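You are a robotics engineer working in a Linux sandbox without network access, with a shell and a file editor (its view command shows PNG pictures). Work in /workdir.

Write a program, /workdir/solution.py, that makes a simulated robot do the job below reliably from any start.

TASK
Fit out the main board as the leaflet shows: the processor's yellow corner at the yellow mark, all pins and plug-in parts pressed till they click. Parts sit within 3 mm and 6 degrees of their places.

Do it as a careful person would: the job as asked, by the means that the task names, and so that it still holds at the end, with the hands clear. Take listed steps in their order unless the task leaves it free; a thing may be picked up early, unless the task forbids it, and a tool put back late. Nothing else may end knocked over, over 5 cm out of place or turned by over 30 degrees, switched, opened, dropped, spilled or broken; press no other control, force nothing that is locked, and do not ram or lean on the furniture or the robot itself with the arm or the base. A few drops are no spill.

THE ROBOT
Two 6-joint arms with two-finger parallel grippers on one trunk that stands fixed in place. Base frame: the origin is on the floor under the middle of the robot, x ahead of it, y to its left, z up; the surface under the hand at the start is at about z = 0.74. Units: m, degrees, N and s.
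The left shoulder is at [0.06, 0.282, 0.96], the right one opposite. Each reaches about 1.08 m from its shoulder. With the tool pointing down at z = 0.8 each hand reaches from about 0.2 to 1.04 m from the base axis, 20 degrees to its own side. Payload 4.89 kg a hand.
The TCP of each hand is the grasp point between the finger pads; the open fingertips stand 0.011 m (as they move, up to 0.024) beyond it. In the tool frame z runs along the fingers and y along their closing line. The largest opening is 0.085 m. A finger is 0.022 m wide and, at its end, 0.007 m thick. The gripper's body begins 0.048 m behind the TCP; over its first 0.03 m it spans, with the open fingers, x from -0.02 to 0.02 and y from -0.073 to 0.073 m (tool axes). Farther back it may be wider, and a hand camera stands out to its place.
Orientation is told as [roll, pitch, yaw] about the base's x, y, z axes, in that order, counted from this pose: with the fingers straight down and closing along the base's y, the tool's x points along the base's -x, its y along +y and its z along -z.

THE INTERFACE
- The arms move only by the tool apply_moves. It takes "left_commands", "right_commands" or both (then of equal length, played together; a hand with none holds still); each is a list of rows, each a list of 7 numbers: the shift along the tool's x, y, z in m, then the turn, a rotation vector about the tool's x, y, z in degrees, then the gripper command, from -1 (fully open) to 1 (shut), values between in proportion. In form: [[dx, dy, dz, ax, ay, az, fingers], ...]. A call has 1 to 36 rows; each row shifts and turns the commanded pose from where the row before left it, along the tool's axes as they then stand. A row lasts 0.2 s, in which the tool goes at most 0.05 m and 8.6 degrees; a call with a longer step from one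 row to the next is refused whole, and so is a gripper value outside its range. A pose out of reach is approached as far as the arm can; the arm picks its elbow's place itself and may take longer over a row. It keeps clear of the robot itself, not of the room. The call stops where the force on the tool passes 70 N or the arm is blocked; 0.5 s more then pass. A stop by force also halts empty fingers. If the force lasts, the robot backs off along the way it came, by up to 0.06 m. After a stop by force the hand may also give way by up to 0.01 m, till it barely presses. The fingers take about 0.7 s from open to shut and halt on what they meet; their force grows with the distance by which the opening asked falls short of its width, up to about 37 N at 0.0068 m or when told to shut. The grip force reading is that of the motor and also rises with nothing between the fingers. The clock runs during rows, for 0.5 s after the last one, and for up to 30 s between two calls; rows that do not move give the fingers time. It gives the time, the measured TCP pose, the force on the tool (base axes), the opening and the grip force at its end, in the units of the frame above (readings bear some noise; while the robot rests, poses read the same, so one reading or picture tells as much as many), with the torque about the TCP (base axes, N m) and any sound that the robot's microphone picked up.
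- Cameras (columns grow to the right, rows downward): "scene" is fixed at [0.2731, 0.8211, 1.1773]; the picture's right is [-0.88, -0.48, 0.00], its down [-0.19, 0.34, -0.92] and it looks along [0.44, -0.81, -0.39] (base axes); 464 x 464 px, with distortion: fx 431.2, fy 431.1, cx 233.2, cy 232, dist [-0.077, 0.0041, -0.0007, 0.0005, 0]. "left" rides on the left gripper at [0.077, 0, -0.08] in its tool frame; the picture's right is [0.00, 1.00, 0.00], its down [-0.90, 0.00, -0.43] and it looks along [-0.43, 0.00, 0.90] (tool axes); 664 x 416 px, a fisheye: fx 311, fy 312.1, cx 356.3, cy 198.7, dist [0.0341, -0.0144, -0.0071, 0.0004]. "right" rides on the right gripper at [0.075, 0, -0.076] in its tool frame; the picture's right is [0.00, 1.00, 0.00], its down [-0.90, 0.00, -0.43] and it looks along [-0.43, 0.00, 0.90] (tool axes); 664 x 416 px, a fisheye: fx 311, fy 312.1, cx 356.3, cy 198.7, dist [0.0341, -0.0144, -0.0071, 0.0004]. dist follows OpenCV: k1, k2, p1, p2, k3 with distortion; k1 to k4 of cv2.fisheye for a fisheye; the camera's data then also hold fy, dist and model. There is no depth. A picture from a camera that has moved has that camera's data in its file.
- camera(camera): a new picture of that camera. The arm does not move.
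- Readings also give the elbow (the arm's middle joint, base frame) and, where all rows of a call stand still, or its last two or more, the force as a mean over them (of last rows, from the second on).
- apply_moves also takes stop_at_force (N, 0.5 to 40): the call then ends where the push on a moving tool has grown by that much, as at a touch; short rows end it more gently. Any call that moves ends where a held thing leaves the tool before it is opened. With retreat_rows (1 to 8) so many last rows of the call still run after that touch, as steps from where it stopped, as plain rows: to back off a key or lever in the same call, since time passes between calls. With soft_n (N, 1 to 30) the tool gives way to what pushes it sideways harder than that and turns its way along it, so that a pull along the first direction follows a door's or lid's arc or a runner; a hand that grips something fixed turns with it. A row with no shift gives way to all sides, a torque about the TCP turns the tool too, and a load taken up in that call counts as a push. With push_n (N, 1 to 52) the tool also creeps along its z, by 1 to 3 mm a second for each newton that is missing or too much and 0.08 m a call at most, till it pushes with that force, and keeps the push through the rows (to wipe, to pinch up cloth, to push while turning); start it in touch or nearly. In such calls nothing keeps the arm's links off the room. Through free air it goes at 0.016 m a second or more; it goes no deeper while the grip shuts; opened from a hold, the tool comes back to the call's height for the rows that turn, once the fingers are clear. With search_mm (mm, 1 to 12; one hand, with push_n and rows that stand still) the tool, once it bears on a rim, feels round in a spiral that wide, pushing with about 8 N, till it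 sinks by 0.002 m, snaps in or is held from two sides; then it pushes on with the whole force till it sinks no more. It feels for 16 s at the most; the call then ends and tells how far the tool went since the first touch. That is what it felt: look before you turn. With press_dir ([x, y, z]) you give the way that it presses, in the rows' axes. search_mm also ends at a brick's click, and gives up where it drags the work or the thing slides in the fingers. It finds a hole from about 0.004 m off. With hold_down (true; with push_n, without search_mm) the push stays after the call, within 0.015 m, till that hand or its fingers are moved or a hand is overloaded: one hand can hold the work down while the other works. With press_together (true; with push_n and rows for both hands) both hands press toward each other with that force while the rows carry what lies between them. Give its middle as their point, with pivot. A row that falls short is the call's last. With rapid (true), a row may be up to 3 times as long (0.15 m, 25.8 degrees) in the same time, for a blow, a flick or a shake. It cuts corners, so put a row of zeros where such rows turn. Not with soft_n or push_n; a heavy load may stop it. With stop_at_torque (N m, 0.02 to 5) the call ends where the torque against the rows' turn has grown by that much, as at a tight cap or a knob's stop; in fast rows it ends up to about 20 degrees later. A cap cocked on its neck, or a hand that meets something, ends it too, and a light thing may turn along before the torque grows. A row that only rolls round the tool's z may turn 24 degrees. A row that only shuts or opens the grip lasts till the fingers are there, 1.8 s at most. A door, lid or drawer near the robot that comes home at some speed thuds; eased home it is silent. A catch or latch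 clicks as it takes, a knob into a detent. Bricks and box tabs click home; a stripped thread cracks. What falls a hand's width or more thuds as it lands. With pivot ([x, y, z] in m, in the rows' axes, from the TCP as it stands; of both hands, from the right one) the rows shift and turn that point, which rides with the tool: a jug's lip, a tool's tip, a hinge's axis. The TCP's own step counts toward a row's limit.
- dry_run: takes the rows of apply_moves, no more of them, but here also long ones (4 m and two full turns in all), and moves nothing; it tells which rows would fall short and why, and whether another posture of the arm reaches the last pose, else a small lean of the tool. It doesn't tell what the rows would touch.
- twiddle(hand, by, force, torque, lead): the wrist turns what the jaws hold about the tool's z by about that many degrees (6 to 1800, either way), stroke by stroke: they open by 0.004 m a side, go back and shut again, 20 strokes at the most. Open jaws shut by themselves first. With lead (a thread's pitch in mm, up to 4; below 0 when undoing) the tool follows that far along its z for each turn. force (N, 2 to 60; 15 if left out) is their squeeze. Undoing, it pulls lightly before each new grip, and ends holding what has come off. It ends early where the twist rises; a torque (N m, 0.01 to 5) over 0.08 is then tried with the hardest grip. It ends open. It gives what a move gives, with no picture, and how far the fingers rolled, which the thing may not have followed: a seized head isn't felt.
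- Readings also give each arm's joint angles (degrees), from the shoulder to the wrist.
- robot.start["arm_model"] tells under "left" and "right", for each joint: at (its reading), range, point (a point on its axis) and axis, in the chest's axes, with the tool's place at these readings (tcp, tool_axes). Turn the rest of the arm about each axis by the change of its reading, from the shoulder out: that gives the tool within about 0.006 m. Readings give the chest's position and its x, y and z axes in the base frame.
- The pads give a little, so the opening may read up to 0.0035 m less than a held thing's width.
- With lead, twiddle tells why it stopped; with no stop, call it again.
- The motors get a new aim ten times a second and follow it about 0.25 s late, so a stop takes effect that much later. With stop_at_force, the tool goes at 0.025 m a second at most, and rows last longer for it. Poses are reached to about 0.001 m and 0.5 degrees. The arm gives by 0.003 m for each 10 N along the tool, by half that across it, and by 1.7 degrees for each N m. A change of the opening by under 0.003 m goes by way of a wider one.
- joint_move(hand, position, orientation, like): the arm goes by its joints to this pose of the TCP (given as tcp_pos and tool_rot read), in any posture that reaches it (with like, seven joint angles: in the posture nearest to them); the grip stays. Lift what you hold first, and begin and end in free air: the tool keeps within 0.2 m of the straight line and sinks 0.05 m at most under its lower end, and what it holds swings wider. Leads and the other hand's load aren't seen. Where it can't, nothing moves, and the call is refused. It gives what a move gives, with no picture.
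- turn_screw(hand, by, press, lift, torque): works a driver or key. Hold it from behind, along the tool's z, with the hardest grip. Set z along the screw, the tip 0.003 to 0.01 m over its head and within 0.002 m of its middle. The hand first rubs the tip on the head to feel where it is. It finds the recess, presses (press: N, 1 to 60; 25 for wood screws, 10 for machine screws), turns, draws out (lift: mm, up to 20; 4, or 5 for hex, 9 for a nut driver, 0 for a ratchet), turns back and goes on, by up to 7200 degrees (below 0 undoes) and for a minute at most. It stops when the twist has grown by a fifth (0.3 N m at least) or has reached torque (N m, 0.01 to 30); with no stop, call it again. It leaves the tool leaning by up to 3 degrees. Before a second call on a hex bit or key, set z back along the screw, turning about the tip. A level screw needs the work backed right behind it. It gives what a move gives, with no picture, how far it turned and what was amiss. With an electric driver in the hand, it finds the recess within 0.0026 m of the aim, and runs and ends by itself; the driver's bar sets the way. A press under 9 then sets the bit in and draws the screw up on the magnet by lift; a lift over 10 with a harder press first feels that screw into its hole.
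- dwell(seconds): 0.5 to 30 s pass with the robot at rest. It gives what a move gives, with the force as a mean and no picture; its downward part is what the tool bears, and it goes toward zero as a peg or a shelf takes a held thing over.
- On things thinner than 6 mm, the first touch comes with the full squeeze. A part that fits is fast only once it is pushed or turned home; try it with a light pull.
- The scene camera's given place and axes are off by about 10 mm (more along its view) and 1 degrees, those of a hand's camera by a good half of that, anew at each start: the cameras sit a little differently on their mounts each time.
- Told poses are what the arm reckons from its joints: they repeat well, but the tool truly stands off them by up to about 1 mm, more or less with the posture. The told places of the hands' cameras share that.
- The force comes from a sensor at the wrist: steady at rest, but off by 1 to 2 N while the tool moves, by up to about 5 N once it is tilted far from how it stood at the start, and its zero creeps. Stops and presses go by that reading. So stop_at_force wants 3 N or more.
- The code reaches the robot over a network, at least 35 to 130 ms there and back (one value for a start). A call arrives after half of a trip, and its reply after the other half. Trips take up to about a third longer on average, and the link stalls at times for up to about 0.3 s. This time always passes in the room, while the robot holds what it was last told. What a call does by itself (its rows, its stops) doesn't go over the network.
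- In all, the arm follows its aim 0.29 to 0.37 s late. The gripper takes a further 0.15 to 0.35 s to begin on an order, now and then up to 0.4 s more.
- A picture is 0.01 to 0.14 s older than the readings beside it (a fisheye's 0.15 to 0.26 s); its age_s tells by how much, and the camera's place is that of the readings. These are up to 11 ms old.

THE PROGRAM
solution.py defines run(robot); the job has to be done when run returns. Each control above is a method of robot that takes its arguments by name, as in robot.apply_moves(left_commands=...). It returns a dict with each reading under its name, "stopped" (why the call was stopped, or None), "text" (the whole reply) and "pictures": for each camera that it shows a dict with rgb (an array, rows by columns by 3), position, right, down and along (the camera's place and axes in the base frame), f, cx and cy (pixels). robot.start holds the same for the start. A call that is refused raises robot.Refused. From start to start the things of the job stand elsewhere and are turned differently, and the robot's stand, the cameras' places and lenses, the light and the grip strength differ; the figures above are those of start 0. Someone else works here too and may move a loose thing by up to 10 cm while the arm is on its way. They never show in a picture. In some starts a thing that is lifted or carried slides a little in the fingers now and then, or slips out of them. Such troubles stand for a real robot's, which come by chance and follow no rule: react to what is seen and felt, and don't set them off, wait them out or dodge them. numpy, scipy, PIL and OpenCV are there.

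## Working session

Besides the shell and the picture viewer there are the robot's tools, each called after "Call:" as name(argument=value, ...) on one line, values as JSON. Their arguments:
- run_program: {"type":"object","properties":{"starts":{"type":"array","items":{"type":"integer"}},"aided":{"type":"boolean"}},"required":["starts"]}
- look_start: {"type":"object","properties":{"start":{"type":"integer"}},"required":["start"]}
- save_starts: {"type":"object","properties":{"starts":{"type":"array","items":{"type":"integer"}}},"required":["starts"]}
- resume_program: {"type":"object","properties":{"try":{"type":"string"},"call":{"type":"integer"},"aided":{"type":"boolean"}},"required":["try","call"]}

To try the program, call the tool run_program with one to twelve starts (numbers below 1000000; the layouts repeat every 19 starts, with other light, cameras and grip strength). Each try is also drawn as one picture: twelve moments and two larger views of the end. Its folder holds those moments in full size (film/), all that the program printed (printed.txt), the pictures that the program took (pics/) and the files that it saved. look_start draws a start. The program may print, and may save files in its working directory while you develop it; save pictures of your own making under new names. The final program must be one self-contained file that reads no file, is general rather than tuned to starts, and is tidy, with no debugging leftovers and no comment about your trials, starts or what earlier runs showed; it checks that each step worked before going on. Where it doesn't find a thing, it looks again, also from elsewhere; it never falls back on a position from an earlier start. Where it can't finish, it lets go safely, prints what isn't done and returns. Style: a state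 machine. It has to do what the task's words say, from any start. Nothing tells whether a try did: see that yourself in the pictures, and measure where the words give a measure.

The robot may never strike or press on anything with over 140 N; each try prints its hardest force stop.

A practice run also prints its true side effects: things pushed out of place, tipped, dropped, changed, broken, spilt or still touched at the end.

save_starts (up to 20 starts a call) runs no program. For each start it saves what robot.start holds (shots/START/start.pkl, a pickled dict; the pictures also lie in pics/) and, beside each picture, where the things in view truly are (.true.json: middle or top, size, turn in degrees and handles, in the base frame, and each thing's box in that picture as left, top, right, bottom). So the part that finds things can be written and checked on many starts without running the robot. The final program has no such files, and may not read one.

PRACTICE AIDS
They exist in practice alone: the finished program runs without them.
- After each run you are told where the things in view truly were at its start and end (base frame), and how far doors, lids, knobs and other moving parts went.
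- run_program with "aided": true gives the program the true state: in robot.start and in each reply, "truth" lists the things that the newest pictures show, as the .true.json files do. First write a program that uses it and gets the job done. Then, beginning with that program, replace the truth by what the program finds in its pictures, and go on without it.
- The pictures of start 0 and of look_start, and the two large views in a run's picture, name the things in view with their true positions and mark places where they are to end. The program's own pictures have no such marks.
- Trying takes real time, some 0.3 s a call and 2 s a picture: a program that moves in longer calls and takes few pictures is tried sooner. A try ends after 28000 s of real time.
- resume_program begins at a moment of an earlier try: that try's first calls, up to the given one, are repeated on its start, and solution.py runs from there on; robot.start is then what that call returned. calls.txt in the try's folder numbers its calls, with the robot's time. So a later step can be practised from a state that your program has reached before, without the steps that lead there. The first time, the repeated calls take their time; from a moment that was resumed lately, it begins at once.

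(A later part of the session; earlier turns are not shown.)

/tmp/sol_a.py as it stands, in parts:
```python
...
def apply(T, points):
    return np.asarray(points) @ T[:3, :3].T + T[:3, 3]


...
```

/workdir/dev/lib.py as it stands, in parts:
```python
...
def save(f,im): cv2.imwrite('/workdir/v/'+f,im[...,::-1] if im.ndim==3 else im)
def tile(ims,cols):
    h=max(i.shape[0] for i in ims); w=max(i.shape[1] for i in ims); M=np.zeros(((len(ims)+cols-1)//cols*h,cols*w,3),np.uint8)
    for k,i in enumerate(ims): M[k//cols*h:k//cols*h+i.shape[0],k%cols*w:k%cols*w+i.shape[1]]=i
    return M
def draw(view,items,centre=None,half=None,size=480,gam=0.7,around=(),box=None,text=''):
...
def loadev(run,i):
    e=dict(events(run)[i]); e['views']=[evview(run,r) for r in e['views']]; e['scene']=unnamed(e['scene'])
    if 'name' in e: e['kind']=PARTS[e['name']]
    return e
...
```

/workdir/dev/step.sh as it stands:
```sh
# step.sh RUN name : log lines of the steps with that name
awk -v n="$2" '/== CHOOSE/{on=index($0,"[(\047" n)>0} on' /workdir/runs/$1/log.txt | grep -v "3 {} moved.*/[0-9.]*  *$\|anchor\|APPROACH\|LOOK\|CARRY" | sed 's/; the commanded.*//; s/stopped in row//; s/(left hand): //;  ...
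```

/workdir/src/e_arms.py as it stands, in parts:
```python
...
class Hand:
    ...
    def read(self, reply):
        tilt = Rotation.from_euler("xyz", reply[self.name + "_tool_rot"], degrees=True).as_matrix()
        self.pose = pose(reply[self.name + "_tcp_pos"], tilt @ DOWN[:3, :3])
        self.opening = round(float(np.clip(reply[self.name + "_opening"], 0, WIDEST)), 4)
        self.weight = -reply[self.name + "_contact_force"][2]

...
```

```bash
cd /workdir; cat > dev/coin.py <<'E'
exec(open('/workdir/dev/lib.py').read())
ims=[]
for a in sys.argv[1:]:
    run,l=a.split(':')
    for i in l.split(','):
        e=loadev(run,int(i)); c=apply(e['pose'],e['kind'].shape.middle)
        for v in e['views'][-2:]:
            ims.append(draw(v,[],c,0.016,220,text=f'{run[9:]} ev{i} #{v.call} d{np.linalg.norm(v.eye-c)*1e3:.0f}'))
save('t.png',tile(ims,6))
E
python3 dev/coin.py 025_start70:49,51,53,55,56,57 025_start73:64,66,68 025_start72:49,66 025_start74:59
```

```text
(no output)
```

View /workdir/v/t.png

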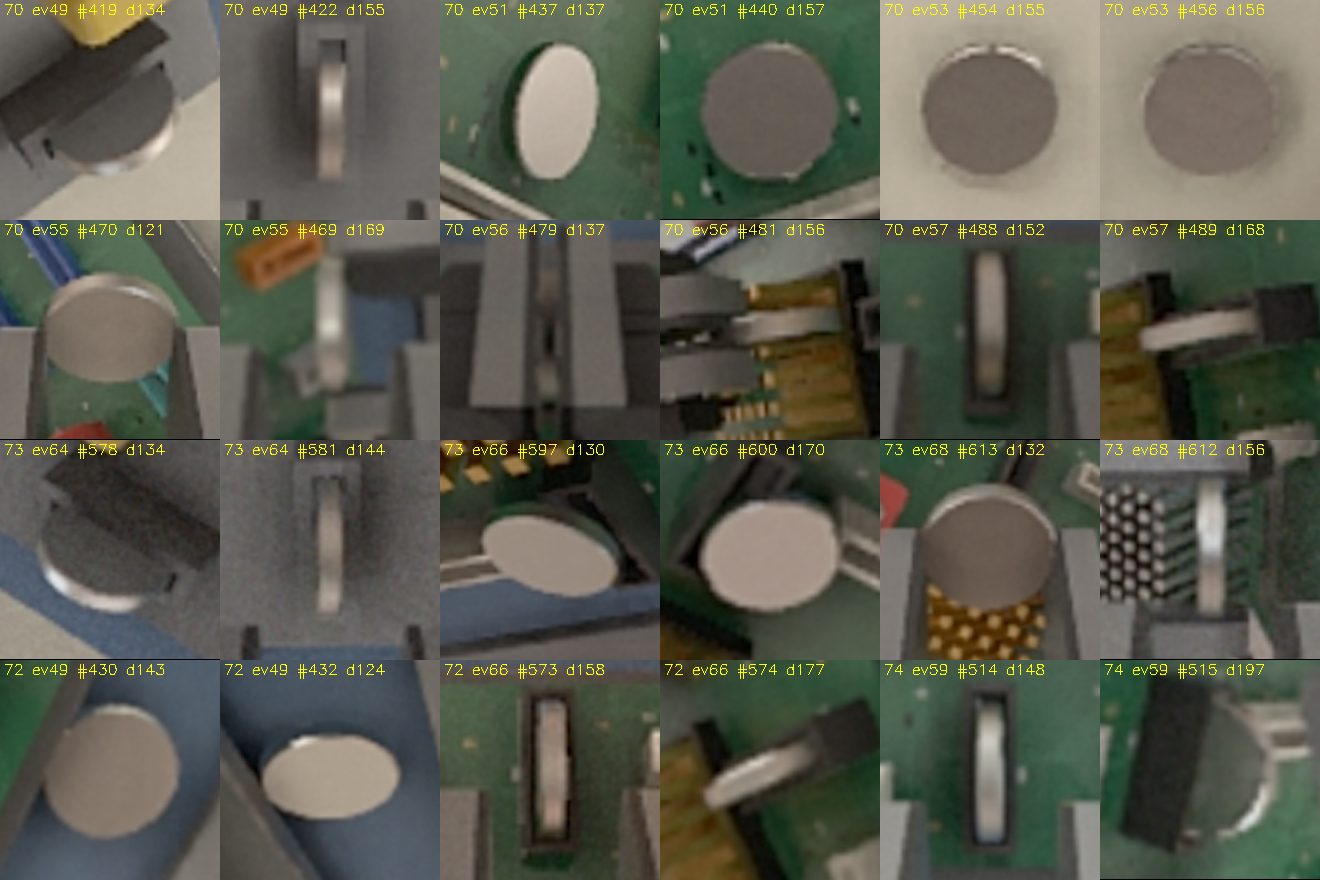

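```bash
cd /workdir; sh dev/step.sh 025_start69 memory | cut -c1-190 | head -60
```

```text
 1457.3 #674 == CHOOSE  [('memory card', (35, -50, 0.9))] cpu 285 mem 401
 1457.3 #674    plan right 3.6 [w3 tip(0,-0,12) v8.6 t1 g6.5 s0.0 c2.6]
 1470.0 #679    sight True held (-0.4 0.2 1.3)(-1.1 0.2 -0.3) ev72 score 0.46/345 truth(0.5 -0.7 0.2) tilt 0/0
 1470.0 #679    plan right 2.8 [w3 tip(0,-0,12) v8.6 t0 g6.5 s0.0 c1.7]
 1470.0 #679   PICK  
 1475.2 #681      r 9 {'sf': 5} moved (-0.4 -0.2 -40.2)  F (0.4 0.5 0.5) op 16.7/16.5  
 1479.2 #683      lift memory card 0.3
 1479.2 #683   ALIGN  w3 tip(0,-0,11) v8.6 t0 g6.5 s0.0 c1.0
 1485.7 #685 DROP memory card at (765.3 -98.5 815.3)
 1491.9 #689   RECOVER the memory card slipped out of the fingers 
 1491.9 #689   SEARCH  
 1497.1 #693    seek (765.1 -98.5 755.0) (782.6 -131.6 768.5) ev73 score 0.46/597 truth(-9.6 9.6 3.5) tilt 81/83
 1497.1 #693    plan right 17.2 [w31 tip(-3,-7,16) v8.1 t19 g6.5 s0.0 c3.9] HO [w3 tip(25,-0,18) v4.6 t0 g6.5 s0.0 c7.3]
 1518.7 #698    sight True  (0.4 0.3 1.0)(2.7 -1.7 -0.7) ev74 score 0.44/674 truth(-10.0 9.3 2.5) tilt 85/83
 1518.7 #698    plan right 15.9 [w31 tip(11,-8,16) v8.0 t29 g6.5 s0.0 c4.3] HO [w4 tip(-19,-0,18) v4.6 t0 g6.5 s0.0 c5.7]
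 1525.1 #700    sight True  (0.0 -0.1 -0.2)(-0.3 0.4 0.1) ev75 score 0.43/955 truth(-10.0 9.4 2.8) tilt 84/83
 1525.1 #700    plan right 15.8 [w31 tip(11,-8,16) v8.0 t29 g6.5 s0.0 c4.1] HO [w4 tip(-19,-0,18) v4.6 t0 g6.5 s0.0 c5.7]
 1525.1 #700   PICK  
 1531.9 #702      r 9 {'sf': 5} moved (-15.2 8.5 -30.0)  F (0.5 -0.5 0.2) op 43.9/44.0  
 1535.9 #704      lift memory card 0.8
 1535.9 #704   HAND_OVER  w4 tip(-19,-0,18) v4.6 t0 g6.5 s0.0 c5.7
 1550.2 #710    load True (-0.7 1.2 -1.6)(5.3 2.5 0.8) ev76 score 0.27/400 truth(15.9 3.9 -2.7) tilt 39/45
 1555.2 #712      l 7 {'sf': 4} moved (0.7 -16.1 -19.9)  F (0.4 -1.6 2.3) op 13.9/13.5  
 1562.2 #715   ALIGN  w4 tip(-19,-0,18) v4.6 t0 g6.5 s0.0 c5.7
 1576.3 #721    load True (-0.2 0.4 1.0)(1.5 0.2 0.1) ev77 score 0.39/304 truth(-17.2 -1.5 0.6) tilt 2/0
 1576.3 #721   SEAT  
 1581.9 #723      l 8 {'sf': 4} moved (0.4 -0.1 -4.5) at (-0.0 0.3 4.8)(0.2 0.4 -0.3) F (0.4 -0.7 0.9) op 3.7/0.0  5 TOUCH
 1584.1 #724      l 7 {'push_n': 13, 'soft_n': 2} moved (0.1 0.0 -1.2) at (0.2 0.3 3.6)(0.1 0.1 -0.2) F (1.2 0.5 13.4) op 3.7/0.0  
 1601.0 #725      l 3 {'push_n': 13, 'search_mm': 3} moved (0.5 -2.1 -0.8) at (0.8 -1.1 2.9)(0.5 0.1 1.1) F (3.2 3.7 7.1) op 4.1/0.0  
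 1602.9 #726      l 6 {'push_n': 22, 'soft_n': 4} moved (-0.1 -0.4 -0.4) at (0.7 -1.8 2.5)(0.4 0.1 0.4) F (-1.8 4.7 23.5) op 4.1/0.0  
 1602.9 #726   RELEASE  
 1607.6 #728   VERIFY  
 1607.6 #730    fitted memory card beside 0.5 height 2.5 tilt 1.1 (0.2 -0.0 1.6)(0.8 0.8 0.4) ev78 score 0.17/295 truth(-17.4 -15.8 -10.6) tilt 1/87
 1607.6 #730   SEARCH  
 1618.3 #735    seek (724.6 14.9 755.0) (659.4 0.2 767.7) ev79 score 0.51/500 truth(47.6 0.8 -0.7) tilt 87/87
 1618.3 #735    plan right 43.2 [w31 tip(0,-1,16) v2.6 t15 g1.6 s1.4 c28.1] HO [w3 tip(24,-0,11) v9.5 t15 g4.0 s0.0 c8.4]
 1628.8 #740    sight True  (-0.3 -0.3 0.4)(-0.0 0.1 0.0) ev80 score 0.40/469 truth(47.9 1.1 -1.0) tilt 87/87
 1628.8 #740    plan right 35.8 [w31 tip(-6,-1,16) v1.2 t3 g2.5 s0.0 c22.5] HO [w3 tip(25,-0,18) v4.6 t0 g6.5 s0.0 c7.3]
 1628.8 #740   PICK  
 1636.3 #743      r 6 {'sf': 5} moved (0.5 -2.0 -22.9)  F (0.6 0.0 0.3) op 36.0/36.0  
 1637.7 #744      r 3 {'sf': 4} moved (0.1 0.6 -1.3)  F (0.4 0.9 0.5) op 36.4/36.0  3 TOUCH
 1638.8 #745      r 2 {} moved (-0.2 -0.2 1.1)  F (0.4 0.0 0.1) op 36.0/36.0  
 1643.1 #747   RECOVER the fingers did not close on the memory card as planned 
 1650.6 #750 == CHOOSE  [('memory card', (35, -50, 0.9))] cpu 310 mem 401
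 1650.6 #750    plan right 3.6 [w3 tip(0,-0,12) v8.6 t2 g6.5 s0.0 c2.6]
 1661.0 #755    sight True held (-0.7 -0.1 1.0)(-1.0 -1.2 -0.2) ev81 score 0.48/333 truth(0.5 -1.2 -0.1) tilt 0/1
 1661.0 #755    plan right 2.8 [w3 tip(0,-0,12) v8.6 t0 g6.5 s0.0 c1.7]
 1661.0 #755   PICK  
 1666.1 #757      r 9 {'sf': 5} moved (-0.9 -0.8 -40.5)  F (0.6 0.2 0.3) op 16.7/16.5  
 1670.4 #759      lift memory card 0.8
 1670.4 #759   ALIGN  w3 tip(0,-0,11) v8.6 t0 g6.5 s0.0 c1.4
 1681.4 #764    load True (1.1 -0.8 -0.9)(-0.3 -0.3 0.2) ev82 score 0.50/320 truth(0.3 0.3 1.7) tilt 0/0
 1681.4 #764   SEAT  
 1685.9 #766      r 8 {'sf': 4} moved (-0.1 -0.2 -3.6) at (-0.5 -0.2 5.5)(0.2 -0.1 0.2) F (0.5 0.7 0.2) op 3.7/0.0  6 TOUCH
 1688.0 #767      r 7 {'push_n': 13, 'soft_n': 2} moved (0.3 0.2 -0.1) at (-0.2 -0.0 5.4)(0.2 0.0 0.2) F (-0.9 0.2 12.8) op 3.7/0.0  
 1696.1 #768      r 3 {'push_n': 13, 'search_mm': 3} moved (0.0 8.4 -7.4) at (-0.4 9.3 -2.0)(1.7 0.2 0.1) F (-0.1 0.3 1.8) op 3.7/0.0  3 it sank and bears again, or is held from two sides 
 1698.0 #769      r 6 {'push_n': 22, 'soft_n': 4} moved (0.4 0.1 -0.4) at (0.2 9.6 -2.4)(1.9 -0.1 0.1) F (-2.5 -1.2 22.7) op 3.7/0.0  
 1698.0 #769   RELEASE  
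 1702.9 #771   VERIFY  
 1702.9 #773    fitted memory card beside 0.2 height -0.2 tilt 0.9 (-0.0 0.2 -0.6)(-0.8 0.4 0.0) ev83 score 0.12/205 truth(0.1 9.7 -7.4) tilt 1/59
```

```bash
cd /workdir; ls; wc -l src/*.py; cat src/h_job.py
```

```text
dev
exp
pics
runs
shots
solution.py
src
start0
v
   311 src/a_geometry.py
   330 src/b_things.py
   264 src/c_vision.py
   350 src/d_finding.py
   221 src/e_arms.py
   403 src/f_plans.py
   335 src/g_bench.py
   506 src/h_job.py
  2720 total


# ---------------------------------------------------------------- the job

State = enum.Enum("State", "CALIBRATE SURVEY CHOOSE SEARCH LOOK NUDGE APPROACH PICK CARRY HAND_OVER SET_DOWN ALIGN "
                           "SEAT RELEASE VERIFY PRESS REVIEW RECOVER GIVE_UP FINISH DONE")
MOST_SETBACKS, MOST_STATES = 14, 150
SET_DOWN_COST, NUDGE_COST = 22.0, 24.0
HOVER, TRAY_WEIGHT = 0.012, 2.5


class Task:
    """One step of the leaflet, and how far it has got."""

    def __init__(self, step):
        self.step, self.kind = step, PARTS[step[0]]
        self.part = self.hand = self.plan = self.grip = self.rested = self.seats = self.last_seen = None
        self.views, self.spoilt = [], []
        self.states = self.setbacks = self.rounds = self.presses = self.releases = self.nudges = 0
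        self.refused = False


class Job:
    """The state machine: each state is the method of the same name, which gives the next state."""

    def __init__(self, robot):
        self.rig = Rig(robot)
        self.bench = self.pilot = self.setback = None
        self.task = Task(STEPS[0])
        self.calibrated, self.surveys, self.reviews = False, 0, 0

    def run(self):
        state = State.CALIBRATE
        while state is not State.DONE:
            self.task.states += 1
            try:
                if self.task.states == MOST_STATES:
                    state = State.GIVE_UP
                state = getattr(self, state.name.lower())()
            except Setback as setback:
                self.setback, state = setback, State.RECOVER

    @property
    def undone(self):
        return [step for step in STEPS if not self.bench or step not in self.bench.fitted]

    @property
    def target(self):
        return self.bench.seat(self.task.step)

    # -------------------------------------------------------------- finding things

    def calibrate(self):
        """Finds the work area and the board, and learns how the cameras sit on the hands."""
        rig, overview = self.rig, []
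        for hand in rig.hands:
            rig.move(hand, [aimed(hand, np.array([0.45, 0.27 * hand.side, 1.17]), 5)], rest=2)
            overview.append(rig.picture(hand))
        self.bench = Bench(find_mat(overview))
        self.pilot = Pilot(rig, self.bench)
        views = self.pilot.survey(0.03 * bool(self.task.setbacks))
        own = {hand: [view for view in views if view.lens is hand.lens] for hand in rig.hands}
        for hand in rig.hands:
            if len(own[hand]) < 4:
                raise Setback("the work area is out of reach")
            hand.lens.learn_tint(own[hand])
            rough_mount(hand.lens, own[hand])
        self.bench.find_room(views)
        self.bench.find_board(views)
        for hand in rig.hands:
            board = fine_mount(hand.lens, own[hand] + self.pilot.board_views(hand), self.bench.board.pose)
            self.bench.board.put(levelled(board, BOARD_Z, board[:3, 3]))
        self.bench.find_room(views)
        self.bench.take_stock(views, [name for name, _ in self.undone])
        if None in self.bench.trays and self.task.setbacks < 2:
            raise Setback("a tray is not to be seen")
        self.calibrated = True
        return State.CHOOSE

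    def survey(self):
        """Looks over the whole work area again."""
        task, wanted = self.task, [name for name, _ in self.undone]
        holding = any(hand.load for hand in self.rig.hands)
        if holding:
            wanted.remove(task.kind.name)
        self.bench.take_stock(self.pilot.survey(0.05), wanted)
        task.seats = None
        if not holding and not self.bench.loose(task.kind):
            task.setbacks += 3
            raise Setback(f"the {task.kind.name} is not to be seen")
        return State.CARRY if holding else State.CHOOSE

    def choose(self):
        """Takes up the next step of the leaflet with the part that is easiest to get."""
        if not self.undone:
            return State.REVIEW
        if self.task.step != self.undone[0]:
            self.task, self.rig.clicked = Task(self.undone[0]), False
        task, parts = self.task, self.bench.loose(self.task.kind)
        if not parts:
            return State.SURVEY
        if len(parts) > 1:
            parts.sort(key=lambda part: min(grips["cost"].min() for grips in self.picks(part, self.rig.hands).values()))
        return self.take_up(parts[0])

    def take_up(self, part):
        """The state in which to go on with a part; one that has fallen into its seat is checked there."""
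        task = self.task
        task.part = part
        beside, height, _ = misplacement(task.kind, part.pose, self.target)
        if beside > 3 * MM or height > task.kind.entry + 2 * MM:
            return State.LOOK
        task.hand = self.nearest_hand(part.middle)
        self.pilot.look(task.hand, part.middle, 0.15, 65, part=part)
        return State.VERIFY

    def search(self):
        """Looks from several sides round the place where the part was last seen."""
        task, views = self.task, []
        if task.part in self.bench.parts:
            self.bench.parts.remove(task.part)
        centre = np.r_[task.last_seen[:2], TABLE_Z + 0.015]
        for distance, elevation in ((0.24, 85), (0.2, 60), (0.2, 55), (0.17, 70)):
            views.append(self.pilot.look(self.nearest_hand(centre), centre, distance, elevation, views[-2:]))
            task.part = self.bench.seek(task.kind, views, centre, self.target) if len(views) % 2 == 0 else None
            if task.part:
                return self.take_up(task.part)
        return State.SURVEY

    def nearest_hand(self, point):
        return self.rig.hands[int(point[1] < 0.03)]

    # -------------------------------------------------------------- taking a part

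    def picks(self, part, hands):
        """The rated grips of each hand; those that have failed, or that need a wide turn, cost more."""
        relief = self.bench.relief(part)
        picks = {hand: pickings(hand, part.kind, part.pose, relief) for hand in hands}
        for hand, grips in picks.items():
            tools = part.pose @ grips["tool"]
            grips["cost"] += angle_between(tools, hand.pose) / 120
            for failed in self.task.spoilt:
                grips["cost"] += 5 * ((distance_between(tools, failed) < 6 * MM) & (angle_between(tools, failed) < 25))
        return picks

    def seats(self):
        task = self.task
        if task.seats is None:
            relief = self.bench.relief(task.part)
            task.seats = {hand: seatings(hand, task.kind, grips_of(task.kind), self.target, relief) for hand in self.rig.hands}
        return task.seats

    def make_plan(self, hands):
        """The best way to take the part; if no grip leads on to its seat, it is taken to be put down elsewhere."""
        task = self.task
        picks = self.picks(task.part, hands)
        plans = [best_plan(self.rig.hands, task.kind, picks, self.seats(), self.bench.relief(task.part))]
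        for hand, grips in picks.items():
            grip = grips.ravel()[grips["cost"].argmin()]
            plans.append(Plan(hand, grip, grip["cost"] + SET_DOWN_COST))
        plan = min(filter(None, plans), key=lambda plan: plan.cost)
        return plan if np.isfinite(plan.cost) else None

    def look(self):
        """Takes a close look at the part from the side, with the hand that is to take it."""
        task, part = self.task, self.task.part
        task.plan, task.rounds, task.last_seen = self.make_plan(self.rig.hands), 0, part.middle
        hand, distance = task.plan.hand if task.plan else self.nearest_hand(part.middle), 0.125 + part.shape.radius / 2
        if task.plan:
            unlike = [View(None, hand.lens, backed(part.pose @ task.plan.grip["tool"], 0.04), 0)]
        else:
            unlike = [self.pilot.look(hand, part.middle, distance, 70, part=part)]
        task.views = unlike * (not task.plan) + [self.pilot.look(hand, part.middle, distance, 42, unlike, part)]
        if task.plan:
            return State.APPROACH
        if not self.bench.sight(part, task.views):
            return State.SEARCH
        task.plan = self.make_plan(self.rig.hands)
        if task.plan is None:
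            return State.NUDGE
        return State.APPROACH if task.plan.hand is hand else State.LOOK

    def nudge(self):
        """Moves a part that cannot be taken where it lies to a freer spot, from behind or by a fingertip on top."""
        task, rig, part = self.task, self.rig, self.task.part
        hand = self.nearest_hand(part.middle)
        stroke = None if part.base else nudging(hand, task.kind, part.pose, self.bench.relief(part))
        task.nudges += 1
        task.spoilt.clear()
        if stroke is None or task.nudges % 4 == 0:
            raise Setback(f"there is no room to take the {task.kind.name}")
        tool, way = stroke
        self.pilot.spread(hand, 0)
        self.pilot.travel(hand, lifted(tool, 0.02))
        hand.exit = hand.pose
        rig.feel(hand, [tool], 3, step=0.003)
        start = hand.pose
        if hand_room(tool[None], 0, Relief([(part.shape, part.pose)]), 0)[0] < 0:
            rig.push(hand, -Z, 4, 1, way=[pose(way) @ start], soft_n=6)
        else:
            rig.feel(hand, [pose(way) @ lifted(start, 0.5 * MM)], 5)
        part.put(pose((hand.pose - start)[:3, 3] * (1, 1, 0)) @ part.pose)
        hand.exit, task.last_seen = lifted(hand.pose, 0.02), part.middle
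        rig.withdraw(hand)
        return State.LOOK

    def approach(self):
        """Goes in front of the part, measures it from there, and plans the grip anew."""
        task, part, hand, grip = self.task, self.task.part, self.task.plan.hand, self.task.plan.grip
        self.pilot.spread(hand, grip["width"] + 2 * grip["gap"])
        goal = part.pose @ grip["tool"]
        task.spoilt.append(goal)
        self.pilot.travel(hand, backed(goal, grip["depth"] + 0.025))
        task.spoilt.pop()
        task.views = task.views[:1] + task.views[1:][-1:] + [self.rig.picture(hand)]
        if not self.bench.sight(part, task.views):
            return State.SEARCH
        task.plan, task.rounds = self.make_plan([hand]), task.rounds + 1
        if task.plan is None or task.plan.grip["cost"] > NUDGE_COST + 6 * task.nudges - 3 * len(task.spoilt) and not part.base:
            return State.NUDGE
        new = part.pose @ task.plan.grip["tool"]
        settled_on = distance_between(new, goal) < 0.012 and angle_between(new, goal) < 17
        return State.PICK if settled_on or task.rounds > 2 else State.APPROACH

    def pick(self):
        task, rig, part, hand, grip = self.task, self.rig, self.task.part, self.task.plan.hand, self.task.plan.grip
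        tool, opening = part.pose @ grip["tool"], grip["width"] + 2 * grip["gap"]
        goal, before = lifted(tool, grip["shortfall"]), backed(tool, grip["depth"] + 0.02)
        self.pilot.spread(hand, opening)
        if distance_between(hand.pose, before) > 0.025 or angle_between(hand.pose, before) > 20:
            self.pilot.travel(hand, before)
        rig.ease(hand, before)
        task.spoilt.append(tool)
        hand.exit, holder, unloaded = before, part.base, hand.weight
        if rig.feel(hand, [goal], 5) > min(2.5 * MM + grip["depth"] / 10, 4 * MM):
            raise Setback(f"the fingers met something on their way to the {task.kind.name}")
        if grip["cover"] - grip["shortfall"] < 3.5 * MM:
            growth = finger_reach(grip["width"]) - finger_reach(hand.opening)
            rig.feel(hand, [backed(goal, -growth - 2 * MM)], 4, step=1.5 * MM)
            rig.play(hand, [backed(hand.pose, growth + 0.2 * MM)])
        self.grasp(hand, grip, tool)
        task.rested, gripped = tool @ inverse(grip["tool"]), hand.pose
        hand.exit = lifted(gripped, 0.016)
        rig.play(hand, [hand.exit], rest=3, step=0.004)
        hand.exit = None
        if holder and hand.weight - unloaded > TRAY_WEIGHT:
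            rig.feel(hand, [gripped], 5, step=0.003)
            self.let_go(hand, grip["gap"])
            self.bench.set_loose(part, task.rested)
            raise Setback(f"the {task.kind.name} jammed in its holder")
        task.spoilt.pop()
        return State.CARRY

    def grasp(self, hand, grip, tool):
        """Shuts the fingers on the part, for which the hand should stand at tool, and checks their opening."""
        task, opening, other = self.task, hand.asked, self.rig.other(hand)
        passed, other.load = other.load, None
        self.rig.open_to(hand, 0)
        if not max(grip["width"] - 3.5 * MM, EMPTY) < hand.opening < grip["width"] + 2.2 * MM:
            other.load = passed
            self.rig.open_to(hand, opening)
            self.bench.doubted[task.kind].append(task.part.middle)
            raise Setback(f"the fingers did not close on the {task.kind.name} as planned")
        hand.load = task.part
        miss = (inverse(hand.pose) @ tool)[:3, 3] * (1, 0, 1)
        task.part.put(hand.pose @ pose(miss) @ inverse(grip["tool"]), hand)
        task.hand, task.grip, task.rounds = hand, grip.copy(), 0

    # -------------------------------------------------------------- bringing it to its seat

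    def carry(self):
        """Decides from the grip as it is whether the part goes to its seat, to the other hand, or down again."""
        task, hand, relief = self.task, self.task.hand, self.bench.relief()
        task.grip["tool"], task.grip["cost"] = inverse(task.part.local), 0
        direct, other = seatings(hand, task.kind, np.array([task.grip]), self.target, relief)[0], self.rig.other(hand)
        if direct["cost"] > self.seats()[other]["cost"].min() + HAND_OVER_COST:
            task.plan = hand_over_plan(hand, other, task.kind, np.array([task.grip]), self.seats()[other], relief)
            if task.plan and task.plan.cost < direct["cost"]:
                return State.HAND_OVER
        if direct["cost"] > SET_DOWN_COST + 8:
            return State.SET_DOWN
        task.grip, task.part.local = direct, inverse(direct["tool"])
        return State.ALIGN

    def hand_over(self):
        task, rig, part, giver, taken = self.task, self.rig, self.task.part, self.task.hand, self.task.plan.taken
        taker, expected = rig.other(giver), task.plan.meeting @ taken["tool"]
        self.pilot.spread(taker, taken["width"] + 2 * PASSING_GAP)
        self.pilot.travel(giver, task.plan.meeting @ inverse(part.local))
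        self.pilot.travel(taker, backed(expected, 0.1), beside=True)
        taker.exit = taker.pose
        rig.move(taker, [backed(expected, taken["depth"] + 0.03)], rest=2, step=0.02)
        across, own = rig.picture(taker), rig.picture(giver)
        fingers = Fit(hand_shape(giver.opening), giver.pose, [across], (1.2, 1.2, 1.2, 0.2, 0.2, 0.2), centre=part.middle)
        offset = fingers.pose @ inverse(giver.pose) if fingers.score > FAINT else np.eye(4)
        across.tool = inverse(offset) @ across.tool
        seen = self.bench.measure_load(giver, [own, across])
        task.grip["tool"], tool = inverse(part.local), offset @ part.pose @ taken["tool"]
        if not seen or distance_between(tool, expected) > 0.012 or angle_between(tool, expected) > 15 \
                or hand_over_room(task.grip, taken) < 1.2 * MM:
            raise Setback(f"the {task.kind.name} has moved in the fingers")
        rig.move(taker, [backed(tool, taken["depth"] + 0.012)], step=0.01)
        taker.exit = backed(tool, 0.09)
        if rig.feel(taker, [tool], 4) > 3 * MM:
            raise Setback("the hands met")
        gap = task.grip["width"] + 2 * PASSING_GAP
        self.grasp(taker, taken, tool)
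        taker.exit, giver.exit = None, backed(giver.pose, 0.09)
        rig.open_to(giver, gap)
        rig.withdraw(giver)
        return State.CARRY

    def set_down(self):
        """Puts the part down on a free spot, so that it can be taken another way."""
        task, hand = self.task, self.task.hand
        task.grip["tool"] = inverse(task.part.local)
        T, grip = putting_down(hand, task.kind, task.grip, task.rested, self.bench.relief())
        self.pilot.travel(hand, lifted(grip["tool"], 0.025))
        self.rig.feel(hand, [lifted(grip["tool"], -0.004)], 3.5, step=0.003)
        self.let_go(hand, grip["gap"])
        self.bench.set_loose(task.part, T)
        return State.LOOK

    def let_go(self, hand, gap):
        part, hand.load = hand.load, None
        part.put(part.pose)
        hand.exit = backed(hand.pose, self.task.grip["depth"] + 0.022)
        self.rig.open_to(hand, hand.opening + 2 * gap)
        self.rig.withdraw(hand)

    def both_views(self, hand, point, afresh):
        """Views of a point on the board by the hand that works there and, from the side, by the other hand."""
        own, other = self.rig.picture(hand), self.rig.other(hand)
        if afresh or not other.lens.shows(View(None, other.lens, other.pose, 0).pixels(point), 60):
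            side = self.pilot.look(other, point, 0.15, 33, [own], self.task.part, beside=True)
        else:
            side = self.rig.picture(other)
        return self.bench.anchor([own, side], point)

    def align(self):
        """Holds the part over its seat and measures how it stands to the board."""
        task, hand, part = self.task, self.task.hand, self.task.part

        def hover():
            return lifted(self.target, task.kind.entry + HOVER) @ inverse(part.local)

        if not task.rounds or distance_between(hand.pose, hover()) > 0.012 or angle_between(hand.pose, hover()) > 8:
            self.pilot.travel(hand, lifted(hover(), 0.006))
        self.rig.ease(hand, hover())
        views = self.both_views(hand, lifted(self.target, task.kind.entry + HOVER / 2)[:3, 3], afresh=task.rounds % 2 == 0)
        seen = self.bench.measure_load(hand, views, task.refused)
        task.rounds, task.refused = task.rounds + 1, False
        if not seen:
            if task.rounds < 3:
                return State.ALIGN
            if not task.kind.shiny:
                raise Setback(f"the {task.kind.name} is not to be made out in the fingers")
        beside, _, tilt = misplacement(task.kind, part.pose, self.target)
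        if distance_between(hand.pose, hover()) > 0.006 or tilt > 5:
            return State.CARRY
        return State.SEAT if beside < 2.5 * MM and tilt < 2.5 or task.rounds > 2 else State.ALIGN

    def seat(self):
        """Lowers the part into its seat by feel and pushes till it clicks."""
        task, rig, hand, kind = self.task, self.rig, self.task.hand, self.task.kind
        tool = self.target @ inverse(task.part.local)

        def outside():
            return not rig.clicked and task.part.pose[2, 3] - self.target[2, 3] > kind.inside

        rig.ease(hand, lifted(tool, kind.entry + 4 * MM))
        rig.clicked, hand.exit = False, lifted(tool, kind.entry + HOVER)
        rig.feel(hand, [lifted(tool, -MM)], 4, step=1.5 * MM)
        if not kind.push:
            rig.push(hand, -Z, 4, 3, soft_n=1)
        elif not rig.clicked:
            rig.push(hand, -Z, 13, 7, soft_n=2)
            if outside():
                rig.push(hand, -Z, 13, 3, search_mm=3)
        if outside():
            task.refused = True
            raise Setback(f"the {kind.name} did not go in")
        if kind.push and not rig.clicked:
            rig.push(hand, -Z, 22, 6, soft_n=4)
        return State.RELEASE

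    def release(self):
        self.let_go(self.task.hand, self.task.grip["gap"])
        self.task.presses, self.task.releases = 0, self.task.releases + 1
        return State.VERIFY

    def verify(self):
        """Measures how the part sits: it is done, needs pressing, or has to be taken again."""
        task, kind, part = self.task, self.task.kind, self.task.part
        views = self.both_views(task.hand, lifted(self.target, kind.entry)[:3, 3], afresh=False)
        fit = self.bench.measure_fitted(part, self.target, views)
        beside, height, tilt = misplacement(kind, fit.pose, self.target)
        askew = tilt > 5.5 and fit.score > 0.45 and task.releases < 3
        if kind.push:
            done = (height < 2.5 * MM or task.presses > 0) if self.rig.clicked \
                else task.presses > 1 and height < MM and fit.score > FAIR
        else:
            done = beside < (0.7 + 0.3 * task.releases + 0.7 * (kind.name == "processor")) * MM and height < 1.6 * MM
        if fit.score > (0.12 if self.rig.clicked else 0.22) and done and not askew:
            part.put(self.target if kind.push else fit.pose, self.bench.board)
            self.bench.fitted[task.step] = part
            return State.CHOOSE
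        task.last_seen = part.middle
        if fit.score < 0.22:
            self.bench.doubted[kind].append(part.middle)
            return State.SEARCH
        part.put(fit.pose)
        return State.PRESS if kind.push and beside < 3 * MM and not askew and tilt < 9 and task.presses < 3 else State.LOOK

    def press(self):
        """Presses the part home with the fingertips."""
        task, rig, relief = self.task, self.rig, self.bench.relief(self.task.part)
        task.presses += 1
        upright = lifted(self.target, task.part.pose[2, 3] - self.target[2, 3])
        options = [(hand, grip) for hand in rig.hands for grip in seatings(hand, task.kind, pressing(task.kind), upright, relief)]
        hand, grip = min(options, key=lambda option: option[1]["cost"] + 3 * (option[0] is not task.hand)
                         + angle_between(upright @ option[1]["tool"], option[0].pose) / 60)
        if not np.isfinite(grip["cost"]):
            raise Setback(f"there is no room to press the {task.kind.name}")
        task.hand, tool = hand, upright @ grip["tool"]
        self.pilot.spread(hand, grip["width"])
        self.pilot.travel(hand, lifted(tool, 0.012))
        hand.exit = lifted(tool, 0.03)
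        rig.feel(hand, [lifted(tool, -0.008)], 4, step=0.003)
        rig.push(hand, -Z, task.kind.push + 7 * task.presses, 8)
        rig.withdraw(hand)
        return State.VERIFY

    # -------------------------------------------------------------- ending, well or not

    def review(self):
        """Looks over the board from four sides; a part that is no longer home is taken up again."""
        middle, views = self.bench.board.pose[:3, 3] + 0.015 * Z, []
        self.task, self.reviews = Task((STEPS[-1][0], None)), self.reviews + 1
        if self.reviews > 3:
            return State.FINISH
        for hand in self.rig.hands:
            for _ in range(2):
                views.append(self.pilot.look(hand, middle, 0.21, 50, views))
        views = self.bench.anchor(views, middle)
        for step, part in self.bench.fitted.items():
            fit = self.bench.measure_fitted(part, self.bench.seat(step), views)
            beside, height, _ = misplacement(part.kind, fit.pose, self.bench.seat(step))
            if part.kind.push and fit.seen > 25 and (fit.score < 0.12 or max(beside, height) > 2.5 * MM):
                del self.bench.fitted[step]
                self.task, self.rig.clicked = Task(step), False
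                self.task.part, self.task.hand, self.task.last_seen = part, self.nearest_hand(part.middle), part.middle
                part.put(fit.pose)
                return State.PRESS if fit.score > 0.22 else State.SEARCH
        return State.FINISH

    def recover(self):
        """Draws the hands back after a setback and finds the state from which to try again."""
        task, setback = self.task, self.setback
        task.setbacks += 1
        print(f"{task.kind.name}: {setback}")
        if task.setbacks > MOST_SETBACKS + 6:
            return self.report()
        for hand in self.rig.hands:
            if hand.load and hand.opening < EMPTY:
                task.last_seen = hand.load.middle
                self.bench.doubted[task.kind] += [apply(T, task.kind.shape.middle) for _, T in self.bench.holders(task.kind)]
                self.bench.parts.remove(hand.load)
                hand.load = None
        for hand in sorted(self.rig.hands, key=lambda hand: bool(hand.load)):
            self.rig.withdraw(hand)
        if task.setbacks > MOST_SETBACKS:
            return State.GIVE_UP
        if not self.calibrated:
            return State.CALIBRATE
        if not self.undone:
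            return State.FINISH
        for hand in self.rig.hands:
            if task.setbacks > 1 and not hand.load:
                self.pilot.send_home(hand)
        if isinstance(setback, Displaced):
            return State.SURVEY
        if any(hand.load for hand in self.rig.hands):
            return State.SET_DOWN if task.setbacks % 4 == 0 else State.CARRY
        if isinstance(setback, Slipped):
            return State.SEARCH
        return State.SURVEY if task.setbacks % 4 == 3 else State.CHOOSE

    def give_up(self):
        self.task.setbacks = max(self.task.setbacks, MOST_SETBACKS)
        if any(hand.load for hand in self.rig.hands):
            self.set_down()
        return State.FINISH

    def finish(self):
        for hand in self.rig.hands if self.pilot else []:
            self.pilot.travel(hand, hand.home)
        return self.report()

    def report(self):
        print("Not done: " + ", ".join(name for name, _ in self.undone) if self.undone else "The board is fitted out.")
        return State.DONE


def run(robot):
    Job(robot).run()
```

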